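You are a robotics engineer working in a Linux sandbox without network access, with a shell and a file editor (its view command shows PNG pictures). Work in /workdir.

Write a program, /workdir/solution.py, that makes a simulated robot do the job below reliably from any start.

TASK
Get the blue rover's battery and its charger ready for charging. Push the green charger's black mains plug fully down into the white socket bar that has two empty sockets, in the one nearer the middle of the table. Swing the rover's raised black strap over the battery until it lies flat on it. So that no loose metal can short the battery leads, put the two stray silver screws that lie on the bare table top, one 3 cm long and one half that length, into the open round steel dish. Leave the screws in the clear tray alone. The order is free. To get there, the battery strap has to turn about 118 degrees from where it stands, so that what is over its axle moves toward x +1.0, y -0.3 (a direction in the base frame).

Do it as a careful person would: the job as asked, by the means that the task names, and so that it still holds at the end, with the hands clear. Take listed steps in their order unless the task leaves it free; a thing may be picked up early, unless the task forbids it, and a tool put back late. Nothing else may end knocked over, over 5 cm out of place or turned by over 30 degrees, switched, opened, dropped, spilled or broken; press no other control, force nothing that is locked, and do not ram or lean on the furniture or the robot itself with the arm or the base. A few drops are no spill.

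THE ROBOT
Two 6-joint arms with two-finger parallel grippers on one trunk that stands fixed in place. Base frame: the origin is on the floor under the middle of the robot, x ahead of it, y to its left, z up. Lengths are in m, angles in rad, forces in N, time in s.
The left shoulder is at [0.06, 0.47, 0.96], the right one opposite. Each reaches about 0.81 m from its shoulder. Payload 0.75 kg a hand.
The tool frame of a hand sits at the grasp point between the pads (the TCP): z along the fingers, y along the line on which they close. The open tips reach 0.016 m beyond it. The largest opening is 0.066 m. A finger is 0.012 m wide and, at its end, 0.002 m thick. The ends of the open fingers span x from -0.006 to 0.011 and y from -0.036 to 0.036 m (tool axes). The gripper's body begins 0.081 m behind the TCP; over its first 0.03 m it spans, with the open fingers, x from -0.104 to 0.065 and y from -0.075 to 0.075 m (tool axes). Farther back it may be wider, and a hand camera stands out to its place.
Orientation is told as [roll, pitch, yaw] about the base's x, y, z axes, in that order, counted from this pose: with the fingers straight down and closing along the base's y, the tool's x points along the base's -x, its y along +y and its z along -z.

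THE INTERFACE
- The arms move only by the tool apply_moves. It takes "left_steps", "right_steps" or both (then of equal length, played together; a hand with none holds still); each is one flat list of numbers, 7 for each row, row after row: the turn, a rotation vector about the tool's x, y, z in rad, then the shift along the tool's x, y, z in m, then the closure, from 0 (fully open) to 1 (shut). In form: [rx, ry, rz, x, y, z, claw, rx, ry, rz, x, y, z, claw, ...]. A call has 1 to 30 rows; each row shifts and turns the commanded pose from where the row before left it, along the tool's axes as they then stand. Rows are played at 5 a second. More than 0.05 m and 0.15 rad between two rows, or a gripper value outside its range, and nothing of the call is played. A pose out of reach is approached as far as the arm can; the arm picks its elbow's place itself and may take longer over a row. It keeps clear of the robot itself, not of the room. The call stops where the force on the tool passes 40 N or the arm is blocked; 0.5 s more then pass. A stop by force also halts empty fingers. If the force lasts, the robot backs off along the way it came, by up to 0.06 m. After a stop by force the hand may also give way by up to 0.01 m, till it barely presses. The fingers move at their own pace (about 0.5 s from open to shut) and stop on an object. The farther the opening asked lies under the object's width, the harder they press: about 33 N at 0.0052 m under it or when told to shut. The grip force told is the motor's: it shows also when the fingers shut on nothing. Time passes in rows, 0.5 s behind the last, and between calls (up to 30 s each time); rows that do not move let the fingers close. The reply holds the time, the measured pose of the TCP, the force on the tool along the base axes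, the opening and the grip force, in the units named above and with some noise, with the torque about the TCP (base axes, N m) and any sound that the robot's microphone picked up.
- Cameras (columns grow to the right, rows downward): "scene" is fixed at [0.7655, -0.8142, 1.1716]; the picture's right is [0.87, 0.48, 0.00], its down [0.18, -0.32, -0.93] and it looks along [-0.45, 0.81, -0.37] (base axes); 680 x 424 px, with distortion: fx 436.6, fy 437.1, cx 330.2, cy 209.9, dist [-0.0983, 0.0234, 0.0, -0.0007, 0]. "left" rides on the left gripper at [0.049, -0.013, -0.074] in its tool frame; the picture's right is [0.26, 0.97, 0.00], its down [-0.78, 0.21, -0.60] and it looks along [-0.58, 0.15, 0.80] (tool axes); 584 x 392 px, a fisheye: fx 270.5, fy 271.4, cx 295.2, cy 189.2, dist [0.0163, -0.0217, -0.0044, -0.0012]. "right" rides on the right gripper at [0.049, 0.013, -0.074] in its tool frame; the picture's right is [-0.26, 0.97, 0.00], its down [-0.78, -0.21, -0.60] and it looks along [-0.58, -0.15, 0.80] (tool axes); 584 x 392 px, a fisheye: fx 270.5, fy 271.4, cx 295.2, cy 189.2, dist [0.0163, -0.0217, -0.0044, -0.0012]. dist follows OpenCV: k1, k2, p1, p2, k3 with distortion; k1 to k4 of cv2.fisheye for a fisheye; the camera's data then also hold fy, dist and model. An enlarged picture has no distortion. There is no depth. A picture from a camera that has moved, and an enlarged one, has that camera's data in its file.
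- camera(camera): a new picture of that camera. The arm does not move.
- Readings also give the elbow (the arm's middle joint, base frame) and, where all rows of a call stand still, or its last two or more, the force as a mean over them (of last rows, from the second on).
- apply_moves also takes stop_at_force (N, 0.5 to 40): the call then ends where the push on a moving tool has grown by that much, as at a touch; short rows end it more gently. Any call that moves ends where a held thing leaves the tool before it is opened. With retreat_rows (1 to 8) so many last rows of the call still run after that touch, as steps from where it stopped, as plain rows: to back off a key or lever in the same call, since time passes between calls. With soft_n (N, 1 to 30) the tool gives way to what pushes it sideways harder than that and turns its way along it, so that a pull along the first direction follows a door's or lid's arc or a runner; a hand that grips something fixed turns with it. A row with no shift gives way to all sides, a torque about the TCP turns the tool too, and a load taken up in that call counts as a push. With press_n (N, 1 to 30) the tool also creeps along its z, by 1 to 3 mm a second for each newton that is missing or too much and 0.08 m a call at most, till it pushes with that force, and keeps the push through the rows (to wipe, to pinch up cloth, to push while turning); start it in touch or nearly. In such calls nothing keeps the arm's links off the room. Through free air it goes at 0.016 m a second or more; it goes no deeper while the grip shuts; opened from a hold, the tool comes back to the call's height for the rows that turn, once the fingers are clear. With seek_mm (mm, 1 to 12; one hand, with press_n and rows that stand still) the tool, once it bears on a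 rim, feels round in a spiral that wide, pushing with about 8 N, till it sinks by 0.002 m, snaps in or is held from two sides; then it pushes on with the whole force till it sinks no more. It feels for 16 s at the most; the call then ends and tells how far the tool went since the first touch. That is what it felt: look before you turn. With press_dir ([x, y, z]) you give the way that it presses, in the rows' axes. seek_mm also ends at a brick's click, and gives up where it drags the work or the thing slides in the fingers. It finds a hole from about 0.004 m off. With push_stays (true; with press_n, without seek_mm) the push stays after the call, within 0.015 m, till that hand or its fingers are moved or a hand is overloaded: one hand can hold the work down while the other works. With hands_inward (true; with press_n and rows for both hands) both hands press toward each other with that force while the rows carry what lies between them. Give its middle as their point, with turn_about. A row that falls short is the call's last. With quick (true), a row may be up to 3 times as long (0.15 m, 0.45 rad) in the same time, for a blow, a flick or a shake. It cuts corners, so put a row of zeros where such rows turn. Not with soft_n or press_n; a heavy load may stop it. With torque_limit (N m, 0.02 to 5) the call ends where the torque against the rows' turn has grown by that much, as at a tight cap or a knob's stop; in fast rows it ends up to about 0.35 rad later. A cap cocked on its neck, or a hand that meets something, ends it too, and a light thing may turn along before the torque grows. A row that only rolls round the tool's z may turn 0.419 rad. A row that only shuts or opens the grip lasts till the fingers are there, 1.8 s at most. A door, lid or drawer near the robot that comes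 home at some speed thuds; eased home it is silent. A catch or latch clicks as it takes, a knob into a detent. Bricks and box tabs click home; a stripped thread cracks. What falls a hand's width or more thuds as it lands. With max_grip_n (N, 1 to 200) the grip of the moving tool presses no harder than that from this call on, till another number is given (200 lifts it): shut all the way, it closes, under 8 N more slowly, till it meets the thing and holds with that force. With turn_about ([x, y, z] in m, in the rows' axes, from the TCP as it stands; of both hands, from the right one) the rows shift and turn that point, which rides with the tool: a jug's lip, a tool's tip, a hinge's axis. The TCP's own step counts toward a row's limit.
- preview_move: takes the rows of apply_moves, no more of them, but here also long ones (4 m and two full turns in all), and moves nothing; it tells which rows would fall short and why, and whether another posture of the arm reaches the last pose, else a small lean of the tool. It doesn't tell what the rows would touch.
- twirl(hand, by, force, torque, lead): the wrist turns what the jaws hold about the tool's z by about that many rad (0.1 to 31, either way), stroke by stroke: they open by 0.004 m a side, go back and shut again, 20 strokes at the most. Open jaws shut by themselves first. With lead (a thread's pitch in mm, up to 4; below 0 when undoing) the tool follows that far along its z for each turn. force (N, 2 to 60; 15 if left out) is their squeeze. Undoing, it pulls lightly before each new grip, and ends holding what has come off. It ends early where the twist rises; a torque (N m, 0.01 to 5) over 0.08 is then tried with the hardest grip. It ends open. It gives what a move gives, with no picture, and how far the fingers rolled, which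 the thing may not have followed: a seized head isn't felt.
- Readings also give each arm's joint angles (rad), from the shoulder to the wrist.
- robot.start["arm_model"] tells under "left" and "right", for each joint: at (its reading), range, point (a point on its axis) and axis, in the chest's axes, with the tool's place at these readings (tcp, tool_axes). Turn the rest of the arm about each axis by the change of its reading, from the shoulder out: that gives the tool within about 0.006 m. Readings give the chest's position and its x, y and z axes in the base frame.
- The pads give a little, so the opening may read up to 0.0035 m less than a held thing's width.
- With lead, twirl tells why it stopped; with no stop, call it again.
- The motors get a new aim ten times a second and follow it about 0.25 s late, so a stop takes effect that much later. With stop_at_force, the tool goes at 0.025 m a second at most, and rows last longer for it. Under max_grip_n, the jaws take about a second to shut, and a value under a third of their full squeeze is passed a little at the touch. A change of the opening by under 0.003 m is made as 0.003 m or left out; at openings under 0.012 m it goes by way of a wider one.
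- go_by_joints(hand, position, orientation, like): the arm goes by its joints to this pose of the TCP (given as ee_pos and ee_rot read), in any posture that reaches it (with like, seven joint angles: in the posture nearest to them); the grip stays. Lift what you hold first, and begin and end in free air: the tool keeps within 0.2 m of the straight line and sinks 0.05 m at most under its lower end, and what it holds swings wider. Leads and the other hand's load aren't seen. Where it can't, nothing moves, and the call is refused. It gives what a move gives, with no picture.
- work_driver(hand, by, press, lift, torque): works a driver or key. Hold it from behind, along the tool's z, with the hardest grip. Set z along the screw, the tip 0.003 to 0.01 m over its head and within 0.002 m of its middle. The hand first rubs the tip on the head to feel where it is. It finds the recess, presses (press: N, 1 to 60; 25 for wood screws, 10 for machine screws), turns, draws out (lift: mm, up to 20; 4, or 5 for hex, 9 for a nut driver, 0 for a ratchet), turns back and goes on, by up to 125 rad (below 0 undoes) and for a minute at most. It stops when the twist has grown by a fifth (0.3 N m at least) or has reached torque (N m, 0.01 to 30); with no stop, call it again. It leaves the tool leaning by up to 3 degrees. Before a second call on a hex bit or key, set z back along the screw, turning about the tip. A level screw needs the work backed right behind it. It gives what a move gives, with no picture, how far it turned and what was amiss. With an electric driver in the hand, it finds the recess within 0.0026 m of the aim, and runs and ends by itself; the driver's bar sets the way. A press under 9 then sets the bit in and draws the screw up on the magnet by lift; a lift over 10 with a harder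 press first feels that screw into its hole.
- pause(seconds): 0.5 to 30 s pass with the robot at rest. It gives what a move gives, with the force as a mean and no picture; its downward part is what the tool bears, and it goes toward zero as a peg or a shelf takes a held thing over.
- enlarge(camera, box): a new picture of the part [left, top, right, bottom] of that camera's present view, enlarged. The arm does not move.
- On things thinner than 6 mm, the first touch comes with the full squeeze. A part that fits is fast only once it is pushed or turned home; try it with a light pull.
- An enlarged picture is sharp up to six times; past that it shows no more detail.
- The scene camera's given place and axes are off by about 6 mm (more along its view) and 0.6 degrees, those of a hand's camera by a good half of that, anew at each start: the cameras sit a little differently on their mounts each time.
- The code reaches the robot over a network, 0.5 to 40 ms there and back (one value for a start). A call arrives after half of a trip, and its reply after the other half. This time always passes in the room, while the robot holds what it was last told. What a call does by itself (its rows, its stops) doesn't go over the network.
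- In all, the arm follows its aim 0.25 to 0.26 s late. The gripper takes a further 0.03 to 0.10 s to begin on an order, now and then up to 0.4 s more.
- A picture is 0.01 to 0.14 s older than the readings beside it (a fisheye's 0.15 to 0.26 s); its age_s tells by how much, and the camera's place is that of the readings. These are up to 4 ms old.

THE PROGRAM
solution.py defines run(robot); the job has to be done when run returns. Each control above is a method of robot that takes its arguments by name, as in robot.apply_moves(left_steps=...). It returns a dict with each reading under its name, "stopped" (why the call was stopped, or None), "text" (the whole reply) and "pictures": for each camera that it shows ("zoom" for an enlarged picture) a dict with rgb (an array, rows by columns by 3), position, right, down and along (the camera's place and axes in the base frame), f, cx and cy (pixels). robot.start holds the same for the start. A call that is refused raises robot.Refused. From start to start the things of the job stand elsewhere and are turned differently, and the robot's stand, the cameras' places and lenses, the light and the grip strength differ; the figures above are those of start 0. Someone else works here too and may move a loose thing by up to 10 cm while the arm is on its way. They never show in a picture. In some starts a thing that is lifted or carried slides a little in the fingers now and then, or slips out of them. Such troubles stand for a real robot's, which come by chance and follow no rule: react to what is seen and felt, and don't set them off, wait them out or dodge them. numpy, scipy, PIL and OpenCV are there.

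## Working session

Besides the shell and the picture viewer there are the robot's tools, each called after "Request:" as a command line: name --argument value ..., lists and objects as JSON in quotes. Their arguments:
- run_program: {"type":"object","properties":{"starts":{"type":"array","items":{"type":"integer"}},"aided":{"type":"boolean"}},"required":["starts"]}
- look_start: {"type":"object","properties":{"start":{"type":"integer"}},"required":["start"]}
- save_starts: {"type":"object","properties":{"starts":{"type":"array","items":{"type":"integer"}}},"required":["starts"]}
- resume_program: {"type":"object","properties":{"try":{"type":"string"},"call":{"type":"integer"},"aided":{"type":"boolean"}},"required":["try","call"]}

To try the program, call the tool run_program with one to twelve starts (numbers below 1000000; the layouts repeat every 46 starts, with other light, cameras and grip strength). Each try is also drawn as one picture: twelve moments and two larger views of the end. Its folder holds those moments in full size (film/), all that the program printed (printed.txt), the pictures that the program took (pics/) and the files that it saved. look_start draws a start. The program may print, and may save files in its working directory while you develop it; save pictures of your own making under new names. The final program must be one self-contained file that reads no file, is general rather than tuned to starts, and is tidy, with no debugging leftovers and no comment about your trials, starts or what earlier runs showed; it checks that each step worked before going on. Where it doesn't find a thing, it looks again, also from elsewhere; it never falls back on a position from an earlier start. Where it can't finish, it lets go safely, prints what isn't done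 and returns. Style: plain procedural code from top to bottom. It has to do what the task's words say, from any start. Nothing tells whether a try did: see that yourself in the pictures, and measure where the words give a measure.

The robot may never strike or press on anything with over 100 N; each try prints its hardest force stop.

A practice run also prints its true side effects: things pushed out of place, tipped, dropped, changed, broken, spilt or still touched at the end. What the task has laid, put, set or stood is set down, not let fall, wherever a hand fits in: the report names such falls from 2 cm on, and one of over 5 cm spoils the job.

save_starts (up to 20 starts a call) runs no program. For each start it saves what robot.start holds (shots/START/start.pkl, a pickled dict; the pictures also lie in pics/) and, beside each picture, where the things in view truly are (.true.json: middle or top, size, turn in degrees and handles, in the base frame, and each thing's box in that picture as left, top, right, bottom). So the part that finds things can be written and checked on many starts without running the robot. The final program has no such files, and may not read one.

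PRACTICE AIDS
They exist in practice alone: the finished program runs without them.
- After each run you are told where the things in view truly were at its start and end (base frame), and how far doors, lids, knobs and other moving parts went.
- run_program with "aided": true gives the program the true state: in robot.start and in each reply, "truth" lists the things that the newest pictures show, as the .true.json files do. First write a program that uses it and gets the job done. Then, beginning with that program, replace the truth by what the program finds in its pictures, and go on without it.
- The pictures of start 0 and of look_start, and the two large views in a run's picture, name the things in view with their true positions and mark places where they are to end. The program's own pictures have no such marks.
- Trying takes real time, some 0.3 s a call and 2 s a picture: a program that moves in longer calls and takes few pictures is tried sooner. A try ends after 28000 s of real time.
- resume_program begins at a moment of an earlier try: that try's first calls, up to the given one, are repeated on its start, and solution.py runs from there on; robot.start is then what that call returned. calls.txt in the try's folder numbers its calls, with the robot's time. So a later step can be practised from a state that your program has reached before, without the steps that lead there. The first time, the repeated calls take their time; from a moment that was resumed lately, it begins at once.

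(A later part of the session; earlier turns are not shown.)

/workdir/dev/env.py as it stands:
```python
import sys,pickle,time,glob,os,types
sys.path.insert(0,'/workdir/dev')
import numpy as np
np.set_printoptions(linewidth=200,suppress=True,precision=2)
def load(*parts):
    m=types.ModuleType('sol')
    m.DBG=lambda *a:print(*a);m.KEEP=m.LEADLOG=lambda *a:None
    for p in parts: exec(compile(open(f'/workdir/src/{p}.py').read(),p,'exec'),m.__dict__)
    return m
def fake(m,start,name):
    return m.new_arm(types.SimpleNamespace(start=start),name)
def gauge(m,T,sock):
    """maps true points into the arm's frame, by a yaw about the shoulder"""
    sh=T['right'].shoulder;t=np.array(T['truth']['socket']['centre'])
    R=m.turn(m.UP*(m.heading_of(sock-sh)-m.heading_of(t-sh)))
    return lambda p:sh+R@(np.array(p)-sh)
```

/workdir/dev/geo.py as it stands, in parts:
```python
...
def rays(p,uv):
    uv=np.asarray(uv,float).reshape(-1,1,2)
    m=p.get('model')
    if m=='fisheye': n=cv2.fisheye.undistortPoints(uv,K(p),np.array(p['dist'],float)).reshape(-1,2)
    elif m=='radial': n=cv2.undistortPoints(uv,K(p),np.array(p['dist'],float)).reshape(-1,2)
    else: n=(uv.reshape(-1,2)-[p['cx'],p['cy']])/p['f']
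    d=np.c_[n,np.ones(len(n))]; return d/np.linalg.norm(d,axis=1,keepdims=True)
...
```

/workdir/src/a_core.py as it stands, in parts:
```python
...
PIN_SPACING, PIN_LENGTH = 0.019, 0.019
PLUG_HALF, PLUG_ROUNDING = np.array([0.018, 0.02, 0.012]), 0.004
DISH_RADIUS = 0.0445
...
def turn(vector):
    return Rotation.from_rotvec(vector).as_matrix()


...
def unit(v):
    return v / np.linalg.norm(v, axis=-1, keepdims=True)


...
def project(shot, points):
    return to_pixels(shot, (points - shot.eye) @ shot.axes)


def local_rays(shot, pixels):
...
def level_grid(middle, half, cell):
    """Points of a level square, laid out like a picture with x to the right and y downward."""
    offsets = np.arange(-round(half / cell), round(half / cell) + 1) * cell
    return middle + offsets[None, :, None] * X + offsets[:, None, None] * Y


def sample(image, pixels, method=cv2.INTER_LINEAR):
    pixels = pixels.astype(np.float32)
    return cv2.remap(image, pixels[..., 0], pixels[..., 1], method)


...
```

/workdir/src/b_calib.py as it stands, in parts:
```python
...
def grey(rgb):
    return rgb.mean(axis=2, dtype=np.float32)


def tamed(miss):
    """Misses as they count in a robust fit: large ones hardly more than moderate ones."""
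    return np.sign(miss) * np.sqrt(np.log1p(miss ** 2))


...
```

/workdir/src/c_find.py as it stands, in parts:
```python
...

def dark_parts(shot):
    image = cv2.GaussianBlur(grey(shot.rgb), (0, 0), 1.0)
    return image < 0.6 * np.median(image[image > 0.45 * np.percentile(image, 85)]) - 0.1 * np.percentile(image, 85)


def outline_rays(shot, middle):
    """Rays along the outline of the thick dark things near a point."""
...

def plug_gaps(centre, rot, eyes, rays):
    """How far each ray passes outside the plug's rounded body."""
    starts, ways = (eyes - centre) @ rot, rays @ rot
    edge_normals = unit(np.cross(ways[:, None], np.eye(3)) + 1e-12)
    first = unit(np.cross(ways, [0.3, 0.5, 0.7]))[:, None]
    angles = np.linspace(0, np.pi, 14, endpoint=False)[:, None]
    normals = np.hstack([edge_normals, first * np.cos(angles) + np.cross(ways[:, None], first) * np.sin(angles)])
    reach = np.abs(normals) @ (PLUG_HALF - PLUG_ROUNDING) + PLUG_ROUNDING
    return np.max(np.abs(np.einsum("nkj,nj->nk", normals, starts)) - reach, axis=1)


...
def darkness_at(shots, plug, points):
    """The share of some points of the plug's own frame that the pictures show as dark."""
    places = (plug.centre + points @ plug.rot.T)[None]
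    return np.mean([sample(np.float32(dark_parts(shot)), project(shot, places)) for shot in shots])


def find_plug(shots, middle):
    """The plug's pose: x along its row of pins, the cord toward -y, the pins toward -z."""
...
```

Request:
run_program --starts '[0,1,13,28]' --aided true

```text
start 0: the program ran to its end; ended at 118 s after 72 calls; force stops 0; side effects: none; picture: runs/009_start0/film.png
truly, at the start (base frame, m): battery charger plug middle [0.516, -0.228, 0.761], turned -20.0 degrees; socket middle [0.402, -0.31, 0.768], turned 90.0 degrees; battery strap middle [0.522, 0.259, 0.88], turned to 120.0 degrees (shut -3.0, open 170.0); long screw middle [0.581, -0.152, 0.742], turned -73.0 degrees; steel parts dish middle [0.619, -0.243, 0.752], turned 154.0 degrees; short screw middle [0.492, -0.411, 0.742], turned 83.0 degrees; balance wire middle [0.5, 0.121, 0.798]; balance wire middle [0.503, 0.119, 0.799]; balance wire middle [0.506, 0.118, 0.798]; balance wire middle [0.508, 0.118, 0.798]; balance board middle [0.39, 0.055, 0.744], turned 90.0 degrees; start button middle [0.457, -0.038, 0.788], slid to -0.0 (shut 0.0, open 0.002); balance board lead middle [0.394, 0.011, 0.746]; battery power lead middle [0.534, 0.092, 0.799]; battery return lead middle [0.545, 0.09, 0.796]; charger mode switch middle [0.457, -0.08, 0.789], slid to 0.0 (shut 0.0, open 0.01)
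truly, at the end (base frame, m): battery charger plug middle [0.516, -0.228, 0.761], turned -20.0 degrees; socket middle [0.402, -0.31, 0.768], turned 90.0 degrees; battery strap middle [0.522, 0.259, 0.88], turned to 120.0 degrees (shut -3.0, open 170.0); long screw middle [0.581, -0.152, 0.742], turned -73.0 degrees; steel parts dish middle [0.619, -0.243, 0.752], turned 154.0 degrees; short screw middle [0.492, -0.411, 0.742], turned 83.0 degrees; battery charger cord middle [0.499, -0.24, 0.754]; kitchen scale middle [0.62, -0.455, 0.749], turned 90.0 degrees; kitchen scale tare button middle [0.706, -0.4, 0.759], slid to -0.0 (shut 0.0, open 0.002); charge current dial middle [0.458, -0.121, 0.793], turned to 0.0 degrees (shut 0.0, open 180.0); slotted wall panel middle [0.457, 0.334, 0.849], turned 75.0 degrees; plastic offcut middle [0.75, -0.365, 0.746], turned -163.0 degrees; cross screwdriver middle [0.74, -0.23, 0.755], turned 95.0 degrees; charger mode switch middle [0.457, -0.08, 0.789], slid to 0.0 (shut 0.0, open 0.01); battery charger middle [0.435, -0.085, 0.762], turned 90.0 degrees; nut driver middle [0.79, -0.23, 0.755], turned 87.0 degrees
truly, parts that move: battery strap turns from -3 (shut) to 170 (open) degrees: 120 at the start, 120 to 120 on the way, 120 at the end; start button slides from 0 (shut) to 2 (open) mm: -0 at the start, -0 to -0 on the way, -0 at the end; charger mode switch slides from 0 (shut) to 10 (open) mm: 0 at the start, 0 to 0 on the way, 0 at the end; drive wheel turns from 0 (shut) to 360 (open) degrees: 0 at the start, 0 to 0 on the way, 0 at the end; charge current dial turns from 0 (shut) to 180 (open) degrees: 0 at the start, 0 to 0 on the way, 0 at the end; kitchen scale tare button slides from 0 (shut) to 2 (open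) mm: -0 at the start, -0 to -0 on the way, -0 at the end; organiser lid turns from 0 (shut) to 92 (open) degrees: 91 at the start, 91 to 91 on the way, 91 at the end; main switch slides from 0 (shut) to 10 (open) mm: 0 at the start, 0 to 0 on the way, 0 at the end
socket 3 [ 0.4061 -0.3156  0.7771] [0.0629 0.1553 0.0971] [-0.5676 -0.5989 -0.5711]
level right -0.0026
socket 3 [ 0.4073 -0.3151  0.779 ] [0.1205 0.1648 0.0499] [-0.5955 -0.5923 -0.6894]
turned [(169, np.float32(1.0)), (183, np.float32(0.31)), (169, np.float32(0.29)), (183, np.float32(0.33))]
plug [ 0.516 -0.232  0.772] [ 0.5208 -0.2352  0.7686] [-18.8793   8.0135 -12.4175] 0.3756

start 1: the program ran to its end; ended at 115 s after 72 calls; force stops 0; side effects: none; picture: runs/009_start1/film.png
truly, at the start (base frame, m): battery charger plug middle [0.551, -0.242, 0.761], turned -173.0 degrees; socket middle [0.402, -0.31, 0.768], turned 90.0 degrees; battery strap middle [0.522, 0.259, 0.88], turned to 120.0 degrees (shut -3.0, open 170.0); long screw middle [0.609, -0.078, 0.742], turned -84.0 degrees; steel parts dish middle [0.649, -0.225, 0.752], turned 78.0 degrees; short screw middle [0.552, -0.317, 0.742], turned 160.0 degrees; motor nut middle [0.491, 0.228, 0.827], turned 75.0 degrees; balance wire middle [0.5, 0.121, 0.798]; balance wire middle [0.503, 0.119, 0.799]; balance wire middle [0.506, 0.118, 0.798]; balance wire middle [0.508, 0.118, 0.798]; balance board middle [0.39, 0.055, 0.744], turned 90.0 degrees; battery power lead middle [0.534, 0.092, 0.799]; balance board lead middle [0.394, 0.011, 0.746]; drive wheel middle [0.443, 0.258, 0.778], turned to 0.0 degrees (shut 0.0, open 360.0); start button middle [0.457, -0.038, 0.788], slid to -0.0 (shut 0.0, open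 0.002)
truly, at the end (base frame, m): battery charger plug middle [0.551, -0.242, 0.761], turned -173.0 degrees; socket middle [0.402, -0.31, 0.768], turned 90.0 degrees; battery strap middle [0.522, 0.259, 0.88], turned to 120.0 degrees (shut -3.0, open 170.0); long screw middle [0.609, -0.078, 0.742], turned -84.0 degrees; steel parts dish middle [0.649, -0.225, 0.752], turned 78.0 degrees; short screw middle [0.552, -0.317, 0.742], turned 160.0 degrees; battery charger cord middle [0.492, -0.199, 0.753]; charge current dial middle [0.458, -0.121, 0.793], turned to 0.0 degrees (shut 0.0, open 180.0); cross screwdriver middle [0.74, -0.23, 0.755], turned 95.0 degrees; charger mode switch middle [0.457, -0.08, 0.789], slid to 0.0 (shut 0.0, open 0.01); kitchen scale tare button middle [0.706, -0.4, 0.759], slid to -0.0 (shut 0.0, open 0.002); kitchen scale middle [0.62, -0.455, 0.749], turned 90.0 degrees; battery charger middle [0.435, -0.085, 0.762], turned 90.0 degrees; plastic offcut middle [0.75, -0.365, 0.746], turned -163.0 degrees; start button middle [0.457, -0.038, 0.788], slid to -0.0 (shut 0.0, open 0.002); main switch middle [0.655, -0.04, 0.774], slid to 0.0 (shut 0.0, open 0.01)
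truly, parts that move: battery strap turns from -3 (shut) to 170 (open) degrees: 120 at the start, 120 to 120 on the way, 120 at the end; drive wheel turns from 0 (shut) to 360 (open) degrees: 0 at the start, 0 to 0 on the way, 0 at the end; start button slides from 0 (shut) to 2 (open) mm: -0 at the start, -0 to -0 on the way, -0 at the end; charge current dial turns from 0 (shut) to 180 (open) degrees: 0 at the start, 0 to 0 on the way, 0 at the end; charger mode switch slides from 0 (shut) to 10 (open) mm: 0 at the start, 0 to 0 on the way, 0 at the end; kitchen scale tare button slides from 0 (shut) to 2 (open) mm: -0 at the start, -0 to -0 on the way, -0 at the end; organiser lid turns from 0 (shut) to 92 (open) degrees: 91 at the start, 91 to 91 on the way, 91 at the end; main switch slides from 0 (shut) to 10 (open) mm: 0 at the start, 0 to 0 on the way, 0 at the end
socket 3 [ 0.3975 -0.3122  0.7807] [0.3094 0.2645 0.1266] [-0.3486 -0.3827 -0.3244]
level right 0.001
socket 3 [ 0.3971 -0.3125  0.78  ] [0.2945 0.2633 0.1298] [-0.3395 -0.3878 -0.2817]
turned [(111, np.float32(0.25)), (145, np.float32(0.08)), (111, np.float32(0.94)), (145, np.float32(0.0))]
plug [ 0.548 -0.25   0.772] [ 0.5465 -0.245   0.7706] [-171.9594    5.6818   -4.6282] 0.5844

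start 13: the program ran to its end; ended at 118 s after 72 calls; force stops 0; side effects: none; picture: runs/009_start13/film.png
truly, at the start (base frame, m): battery charger plug middle [0.568, -0.123, 0.761], turned -100.0 degrees; socket middle [0.352, -0.26, 0.768], turned 90.0 degrees; battery strap middle [0.472, 0.309, 0.88], turned to 120.0 degrees (shut -3.0, open 170.0); long screw middle [0.573, -0.038, 0.742], turned -101.0 degrees; steel parts dish middle [0.579, -0.231, 0.752], turned -20.0 degrees; balance wire middle [0.45, 0.171, 0.798]; balance wire middle [0.453, 0.169, 0.799]; balance wire middle [0.456, 0.168, 0.798]; balance wire middle [0.458, 0.168, 0.798]; motor nut middle [0.417, 0.286, 0.827], turned 75.0 degrees; start button middle [0.407, 0.012, 0.788], slid to -0.0 (shut 0.0, open 0.002); battery power lead middle [0.484, 0.142, 0.799]; motor nut middle [0.441, 0.278, 0.827], turned 75.0 degrees; balance board middle [0.34, 0.105, 0.744], turned 90.0 degrees; battery return lead middle [0.495, 0.14, 0.796]; balance board lead middle [0.344, 0.061, 0.746]
truly, at the end (base frame, m): battery charger plug middle [0.568, -0.123, 0.761], turned -100.0 degrees; socket middle [0.352, -0.26, 0.768], turned 90.0 degrees; battery strap middle [0.472, 0.309, 0.88], turned to 120.0 degrees (shut -3.0, open 170.0); long screw middle [0.573, -0.038, 0.742], turned -101.0 degrees; steel parts dish middle [0.579, -0.231, 0.752], turned -20.0 degrees; short screw middle [0.48, -0.24, 0.742], turned 22.0 degrees; battery charger cord middle [0.481, -0.14, 0.753]; charge current dial middle [0.408, -0.071, 0.793], turned to 0.0 degrees (shut 0.0, open 180.0); charger mode switch middle [0.407, -0.03, 0.789], slid to 0.0 (shut 0.0, open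 0.01); battery charger middle [0.385, -0.035, 0.762], turned 90.0 degrees; start button middle [0.407, 0.012, 0.788], slid to -0.0 (shut 0.0, open 0.002); slotted wall panel middle [0.407, 0.383, 0.849], turned 75.0 degrees; yellow battery plug middle [0.5, 0.029, 0.747], turned -90.0 degrees; cross screwdriver middle [0.69, -0.18, 0.755], turned 95.0 degrees; kitchen scale middle [0.57, -0.405, 0.749], turned 90.0 degrees; wire offcut middle [0.662, -0.31, 0.741], turned -32.0 degrees
truly, parts that move: battery strap turns from -3 (shut) to 170 (open) degrees: 120 at the start, 120 to 120 on the way, 120 at the end; start button slides from 0 (shut) to 2 (open) mm: -0 at the start, -0 to -0 on the way, -0 at the end; charge current dial turns from 0 (shut) to 180 (open) degrees: 0 at the start, 0 to 0 on the way, 0 at the end; charger mode switch slides from 0 (shut) to 10 (open) mm: 0 at the start, 0 to 0 on the way, 0 at the end; drive wheel turns from 0 (shut) to 360 (open) degrees: 0 at the start, 0 to 0 on the way, 0 at the end; main switch slides from 0 (shut) to 10 (open) mm: 0 at the start, 0 to 0 on the way, 0 at the end; kitchen scale tare button slides from 0 (shut) to 2 (open) mm: -0 at the start, -0 to -0 on the way, -0 at the end; organiser lid turns from 0 (shut) to 92 (open) degrees: 91 at the start, 91 to 91 on the way, 91 at the end
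socket 3 [ 0.3594 -0.2628  0.78  ] [0.1314 0.0823 0.1247] [-0.6491 -0.6471 -0.6347]
level right 0.0003
socket 3 [ 0.3593 -0.2629  0.7798] [0.1354 0.0813 0.13  ] [-0.6428 -0.6441 -0.6016]
turned [(145, np.float32(0.4)), (167, np.float32(0.33)), (145, np.float32(1.0)), (167, np.float32(0.14))]
plug [ 0.574 -0.138  0.772] [ 0.5764 -0.1291  0.7713] [-101.9293   -2.9331   -1.777 ] 0.4356

start 28: the program ran to its end; ended at 119 s after 72 calls; force stops 0; side effects: none; picture: runs/009_start28/film.png
truly, at the start (base frame, m): battery charger plug middle [0.481, -0.145, 0.76], turned 180.0 degrees; socket middle [0.352, -0.31, 0.768], turned 90.0 degrees; battery strap middle [0.472, 0.259, 0.88], turned to 120.0 degrees (shut -3.0, open 170.0); long screw middle [0.582, -0.147, 0.742], turned 167.0 degrees; steel parts dish middle [0.58, -0.222, 0.752], turned 92.0 degrees; short screw middle [0.522, -0.289, 0.742], turned 161.0 degrees; charge current dial middle [0.408, -0.121, 0.793], turned to 0.0 degrees (shut 0.0, open 180.0); motor nut middle [0.416, 0.236, 0.827], turned 75.0 degrees; balance wire middle [0.45, 0.121, 0.798]; balance wire middle [0.453, 0.119, 0.799]; balance wire middle [0.456, 0.118, 0.798]; motor nut middle [0.441, 0.228, 0.827], turned 75.0 degrees; balance wire middle [0.458, 0.118, 0.798]; charger mode switch middle [0.407, -0.08, 0.789], slid to 0.0 (shut 0.0, open 0.01); battery power lead middle [0.484, 0.092, 0.799]; motor nut middle [0.425, 0.265, 0.827], turned 75.0 degrees
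truly, at the end (base frame, m): battery charger plug middle [0.481, -0.145, 0.76], turned 180.0 degrees; socket middle [0.352, -0.31, 0.768], turned 90.0 degrees; battery strap middle [0.472, 0.259, 0.88], turned to 120.0 degrees (shut -3.0, open 170.0); long screw middle [0.582, -0.147, 0.742], turned 167.0 degrees; steel parts dish middle [0.58, -0.222, 0.752], turned 92.0 degrees; short screw middle [0.522, -0.289, 0.742], turned 161.0 degrees; battery charger cord middle [0.474, -0.148, 0.752]; charge current dial middle [0.408, -0.121, 0.793], turned to 0.0 degrees (shut 0.0, open 180.0); charger mode switch middle [0.407, -0.08, 0.789], slid to 0.0 (shut 0.0, open 0.01); cross screwdriver middle [0.69, -0.23, 0.755], turned 95.0 degrees; battery charger middle [0.385, -0.085, 0.762], turned 90.0 degrees; wire offcut middle [0.662, -0.359, 0.741], turned -32.0 degrees; main switch middle [0.605, -0.04, 0.774], slid to 0.0 (shut 0.0, open 0.01); wire offcut middle [0.675, -0.118, 0.741], turned 48.0 degrees; start button middle [0.407, -0.038, 0.788], slid to -0.0 (shut 0.0, open 0.002); yellow battery plug middle [0.5, -0.021, 0.747], turned -90.0 degrees
truly, parts that move: battery strap turns from -3 (shut) to 170 (open) degrees: 120 at the start, 120 to 120 on the way, 120 at the end; charge current dial turns from 0 (shut) to 180 (open) degrees: 0 at the start, 0 to 0 on the way, 0 at the end; charger mode switch slides from 0 (shut) to 10 (open) mm: 0 at the start, 0 to 0 on the way, 0 at the end; start button slides from 0 (shut) to 2 (open) mm: -0 at the start, -0 to -0 on the way, -0 at the end; main switch slides from 0 (shut) to 10 (open) mm: 0 at the start, 0 to 0 on the way, 0 at the end; kitchen scale tare button slides from 0 (shut) to 2 (open)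 mm: -0 at the start, -0 to -0 on the way, -0 at the end; drive wheel turns from 0 (shut) to 360 (open) degrees: 0 at the start, 0 to 0 on the way, 0 at the end; organiser lid turns from 0 (shut) to 92 (open) degrees: 91 at the start, 91 to 91 on the way, 91 at the end
socket 3 [ 0.3456 -0.302   0.7788] [0.2183 0.3873 0.1793] [1.3732 1.1619 1.3595]
level right -0.0009
socket 3 [ 0.3461 -0.3018  0.7794] [0.2449 0.3903 0.1541] [1.358  1.1634 1.3049]
turned [(204, np.float32(0.39)), (232, np.float32(0.35)), (205, np.float32(0.77)), (232, np.float32(0.3))]
plug [ 0.474 -0.124  0.772] [ 0.4701 -0.1307  0.7708] [-176.7049  -14.2066    6.2326] 0.3156
```

```bash
cd /workdir && cat > dev/t10.py <<'EOF'
from env import *
import cv2
m=load('a_core','b_calib','c_find')
def draw(s,plug,rays=None):
    im=s.rgb.copy();im=(255*(im/255.)**0.6).astype(np.uint8)
    px=np.stack(np.meshgrid(np.arange(0,584,2),np.arange(0,584,2)),-1).reshape(-1,2);r=m.local_rays(s,px)@s.axes.T
    g=m.plug_gaps(plug.centre,plug.rot,s.eye[None],r).reshape(292,292)
    c=cv2.findContours(np.uint8(g<0),0,1)[0];cv2.drawContours(im,[k*2 for k in c],-1,(0,255,0),1)
    if rays is not None:
        for p in m.project(s,s.eye+rays): cv2.circle(im,tuple(p.round().astype(int).tolist()),2,(255,0,0),-1)
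    return im
if __name__=='__main__':
  rows=[]
  for d in sys.argv[1:]:
    st,log,tr,K,_=pickle.load(open(d+'/calls.pkl','rb'))
    for k in K:
        if k[0]=='plug':
            close,guess=k[2:4];plug=m.find_plug(close,guess)
            print(plug.centre*1000,np.degrees(m.Rotation.from_matrix(plug.rot).as_euler('ZYX')),np.mean(np.abs(plug.gaps)<0.001),tr['battery charger plug']['tilt'])
            rows.append(np.hstack([draw(s,plug,m.outline_rays(s,guess))[70:-70,70:-70] for s in close]))
  cv2.imwrite('/workdir/dev/a.png',np.vstack(rows)[...,::-1])
EOF
sed -i 's/outline_rays(arm, shot/outline_rays(shot/' src/c_find.py; cd dev && python3 -W ignore t10.py ../runs/009_*
```

```text
turned [(169, np.float32(1.0)), (183, np.float32(0.31)), (169, np.float32(0.29)), (183, np.float32(0.33))]
[ 520.83 -235.18  768.56] [-18.88   8.01 -12.42] 0.37555555555555553 2
turned [(111, np.float32(0.25)), (145, np.float32(0.08)), (111, np.float32(0.94)), (145, np.float32(0.0))]
[ 546.53 -245.03  770.62] [-171.96    5.68   -4.63] 0.5844444444444444 2
turned [(145, np.float32(0.4)), (167, np.float32(0.33)), (145, np.float32(1.0)), (167, np.float32(0.14))]
[ 576.42 -129.12  771.33] [-101.93   -2.93   -1.78] 0.43555555555555553 2
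turned [(204, np.float32(0.39)), (232, np.float32(0.35)), (205, np.float32(0.77)), (232, np.float32(0.3))]
[ 470.08 -130.71  770.82] [-176.7   -14.21    6.23] 0.31555555555555553 23
```

View /workdir/dev/a.png

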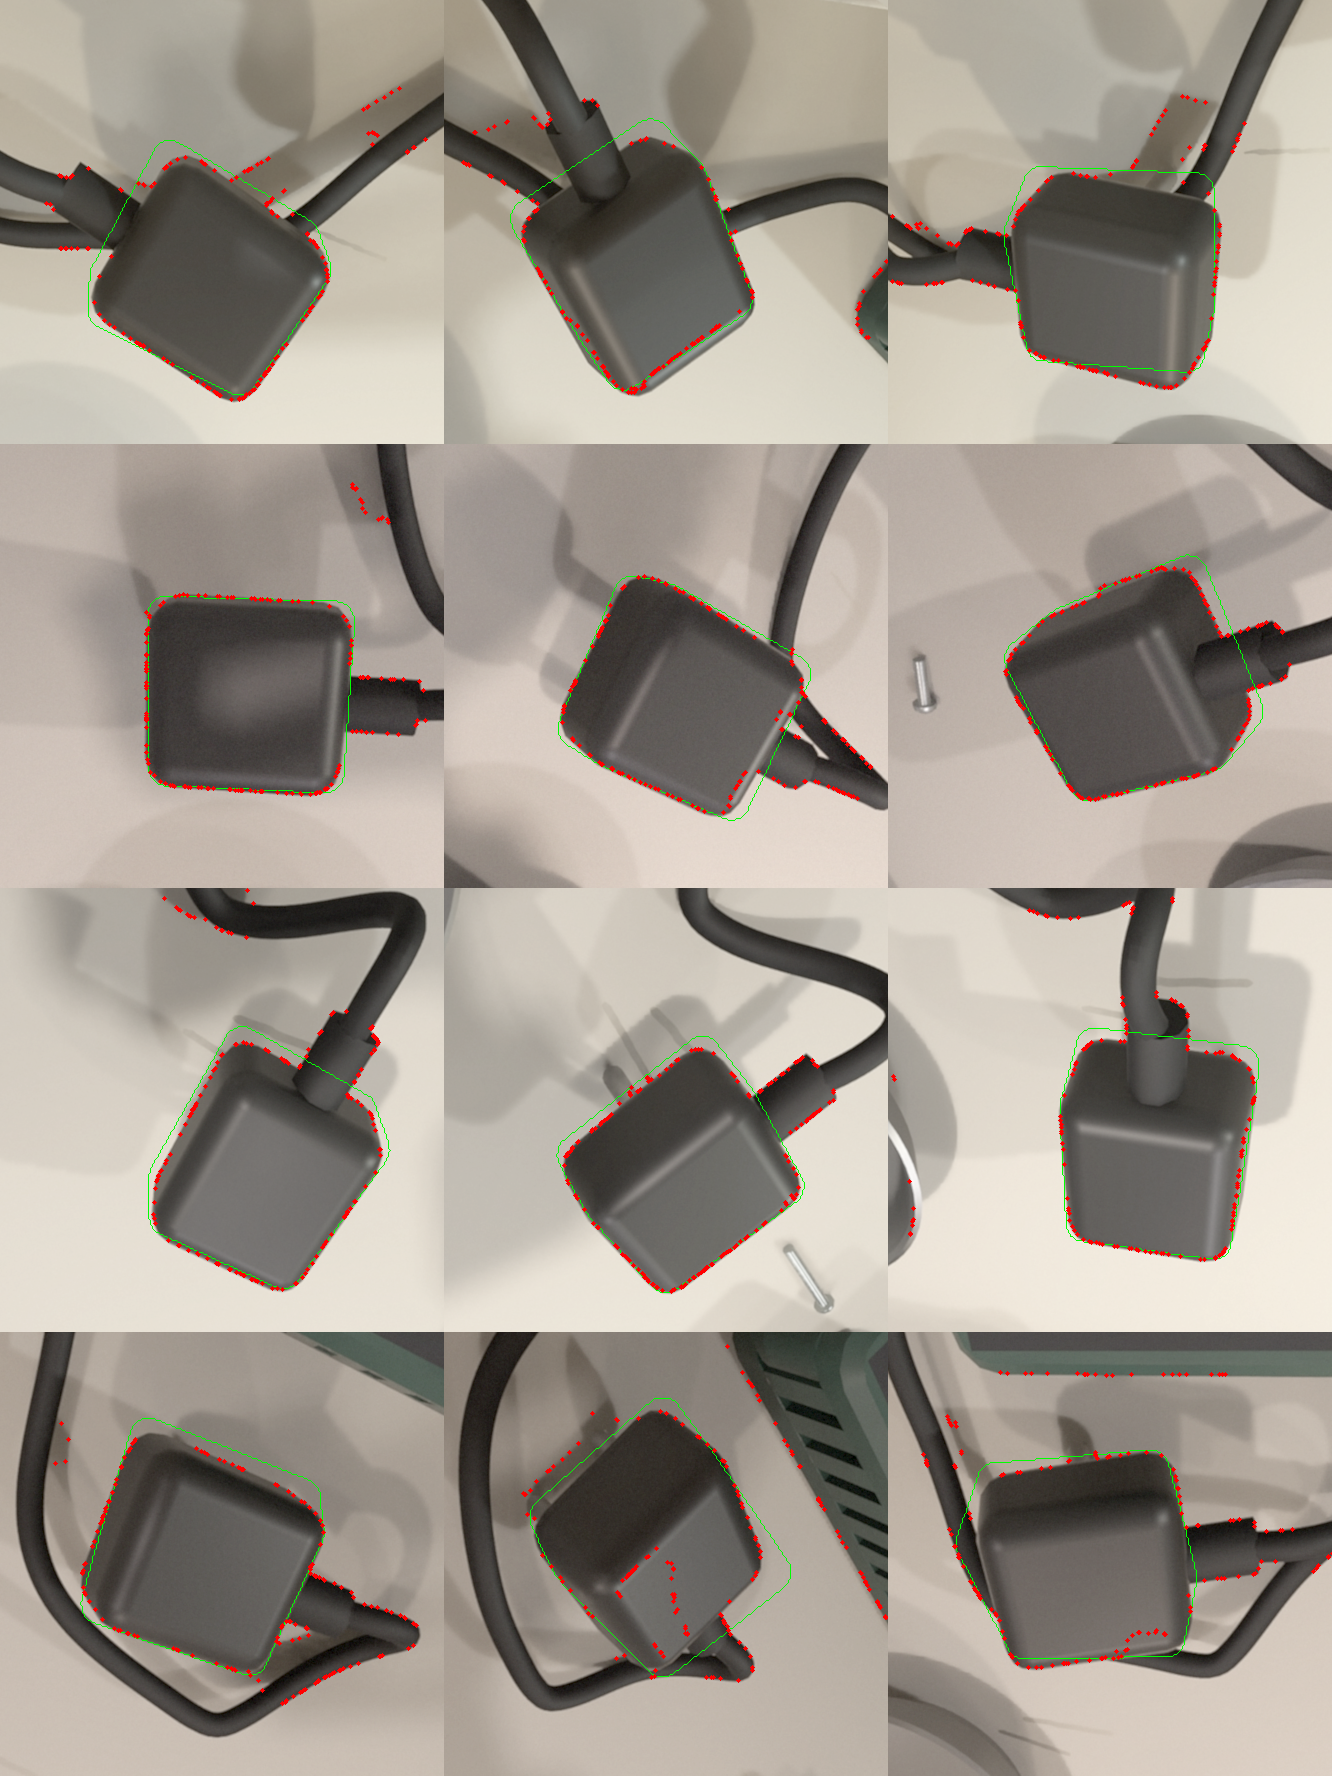

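```bash
cd /workdir && python3 - <<'EOF'
s=open('src/c_find.py').read()
a=s.index('def dark_parts');b=s.index('def plug_gaps')
s=s[:a]+'''def brightness(shot):
    """The picture in grey, as a share of what its bright parts show."""
    image = cv2.GaussianBlur(grey(shot.rgb), (0, 0), 1.0)
    return image / np.percentile(image, 85)


def outline_rays(shot, middle):
    """Rays along the sharp edges near a point that have something thick and dark on its side."""
    image = brightness(shot)
    slope = np.stack([cv2.Sobel(np.log(image + 0.08), -1, *way) / 8 for way in ((1, 0), (0, 1))], axis=-1)
    ridges = cv2.Canny(*np.int16(np.moveaxis(slope, -1, 0) * 1000), 45, 70, L2gradient=True) > 0
    pixels, outwards = np.argwhere(ridges)[:, ::-1], unit(slope[ridges])
    millimetre = shot.focal[0] * 0.001 / np.linalg.norm(middle - shot.eye)
    within = pixels[:, None] - outwards[:, None] * np.arange(2, 12)[:, None] * millimetre
    thick = np.sort(sample(image, within), axis=1)[:, -3] < 0.52
    offset = pixels - project(shot, middle)
    facing = np.sum(unit(offset) * outwards, axis=1) > 0.45
    pixels = pixels[thick & facing & (np.linalg.norm(offset, axis=1) < 42 * millimetre)]
    return local_rays(shot, np.random.default_rng(0).permutation(pixels)[:150]) @ shot.axes.T


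'''+s[b:]
s=s.replace("sample(np.float32(dark_parts(shot)), project(shot, places))","sample(brightness(shot), project(shot, places)) < 0.45")
open('src/c_find.py','w').write(s)
EOF
cat > dev/t11.py <<'EOF'
from env import *
import cv2
from t10 import m,draw
from scipy.optimize import least_squares
D=[]
for d in sys.argv[1:]:
    st,log,tr,K,_=pickle.load(open(d+'/calls.pkl','rb'))
    for k in K:
        if k[0]=='plug': D.append((k[2],k[3],m.find_plug(k[2],k[3])))
def gaps(centre,rot,eyes,rays,p):
    starts, ways = (eyes - centre) @ rot, rays @ rot
    en = m.unit(np.cross(ways[:, None], np.eye(3)) + 1e-12);first = m.unit(np.cross(ways, [0.3, 0.5, 0.7]))[:, None]
    a = np.linspace(0, np.pi, 60, endpoint=False)[:, None]
    n = np.hstack([en, first * np.cos(a) + np.cross(ways[:, None], first) * np.sin(a)]);n=np.hstack([n,-n])
    top=np.abs(n[...,:2])@(p[:2]-p[3])+n[...,2]*(p[2]-p[3])+p[3]
    bot=np.abs(n[...,:2])@(p[:2]-p[4]-p[5])-n[...,2]*(p[2]-p[4])+p[4]
    return np.max(np.einsum("nkj,nj->nk", n, starts)-np.maximum(top,bot),axis=1)
def res(x,sc):
    return np.concatenate([m.tamed(gaps(P.centre+y[:3]/1000,P.rot@m.turn(y[3:]/30),P.eyes[::2],P.rays[::2],x[:6]/1000)/sc) for (c,g,P),y in zip(D,x[6:].reshape(-1,6))])
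x=np.r_[18,20,12,5.5,5.5,0,np.zeros(6*len(D))]
for sc in(0.002,0.001,0.0004):
    r=least_squares(res,x,args=(sc,),max_nfev=12);x=r.x;print(x[:6],r.cost,np.mean(np.abs(r.fun)<0.8))
for (c,g,P),y in zip(D,x[6:].reshape(-1,6)): print((P.centre*1000+y[:3]),np.degrees(m.Rotation.from_matrix(P.rot@m.turn(y[3:]/30)).as_euler('ZYX')))
EOF
cd dev && python3 -W ignore t11.py ../runs/009_*
```

```text
turned [(120, np.float64(0.17)), (147, np.float64(0.36)), (120, np.float64(1.0)), (147, np.float64(0.25))]
turned [(120, np.float64(0.19)), (139, np.float64(0.0)), (120, np.float64(0.94)), (139, np.float64(0.0))]
turned [(111, np.float64(0.31)), (151, np.float64(0.22)), (111, np.float64(1.0)), (143, np.float64(0.36))]
turned [(137, np.float64(0.42)), (162, np.float64(0.28)), (137, np.float64(0.94)), (162, np.float64(0.06))]
[17.69 19.71 11.83  4.83  5.03  0.68] 283.38099659399916 0.7588888888888888
[17.77 19.74 11.71  5.48  4.86  0.59] 465.76775758070977 0.7011111111111111
[17.73 19.72 11.81  5.77  4.92  0.43] 793.6541139400779 0.5633333333333334
[ 521.92 -234.15  770.82] [-20.63  -0.99  -1.93]
[ 546.83 -245.98  771.54] [-173.68    0.79    0.25]
[ 577.11 -128.99  772.52] [-100.63   -0.78   -1.31]
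[ 471.71 -130.38  769.12] [-178.61    2.81   22.13]
```

```bash
cd /workdir && sed -i 's/np.array(\[0.018, 0.02, 0.012\]), 0.004/np.array([0.0177, 0.0197, 0.0118]), 0.0054/' src/a_core.py && cd dev && python3 -W ignore t10.py ../runs/009_* && python3 - <<'EOF'
from PIL import Image
i=Image.open('a.png');i.resize((i.width*2//3,i.height*2//3),Image.LANCZOS).save('a.png')
EOF
cat > t12.py <<'EOF'
from env import *
import cv2
m=load('a_core','b_calib','c_find')
rows=[]
for d in sys.argv[1:]:
    st,log,tr,K,_=pickle.load(open(d+'/calls.pkl','rb'));row=[]
    for k in K:
        if k[0]=='screw':
            for s in k[3]: row.append(m.sample(s.rgb,m.project(s,m.level_grid(k[4],0.022,0.00017))))
    rows.append(np.hstack((row+[row[0]*0]*6)[:6]))
cv2.imwrite('/workdir/dev/b.png',np.vstack(rows)[...,::-1])
EOF
python3 t12.py ../runs/009_*
```

```text
turned [(85, np.float64(1.0)), (138, np.float64(0.22)), (85, np.float64(0.06)), (138, np.float64(0.47))]
[ 521.81 -234.16  770.77] [-20.83  -0.44  -2.12] 0.6644444444444444 2
turned [(95, np.float64(0.19)), (139, np.float64(0.0)), (95, np.float64(1.0)), (139, np.float64(0.0))]
[ 546.9  -245.93  771.43] [-173.56    1.46   -0.23] 0.6377777777777778 2
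turned [(77, np.float64(0.31)), (139, np.float64(0.33)), (77, np.float64(1.0)), (139, np.float64(0.25))]
[ 577.17 -128.91  772.39] [-100.42   -0.76   -1.5 ] 0.7288888888888889 2
turned [(120, np.float64(0.42)), (163, np.float64(0.25)), (120, np.float64(1.0)), (163, np.float64(0.06))]
[ 471.62 -130.33  769.25] [-178.99    0.96   21.64] 0.5288888888888889 23
```

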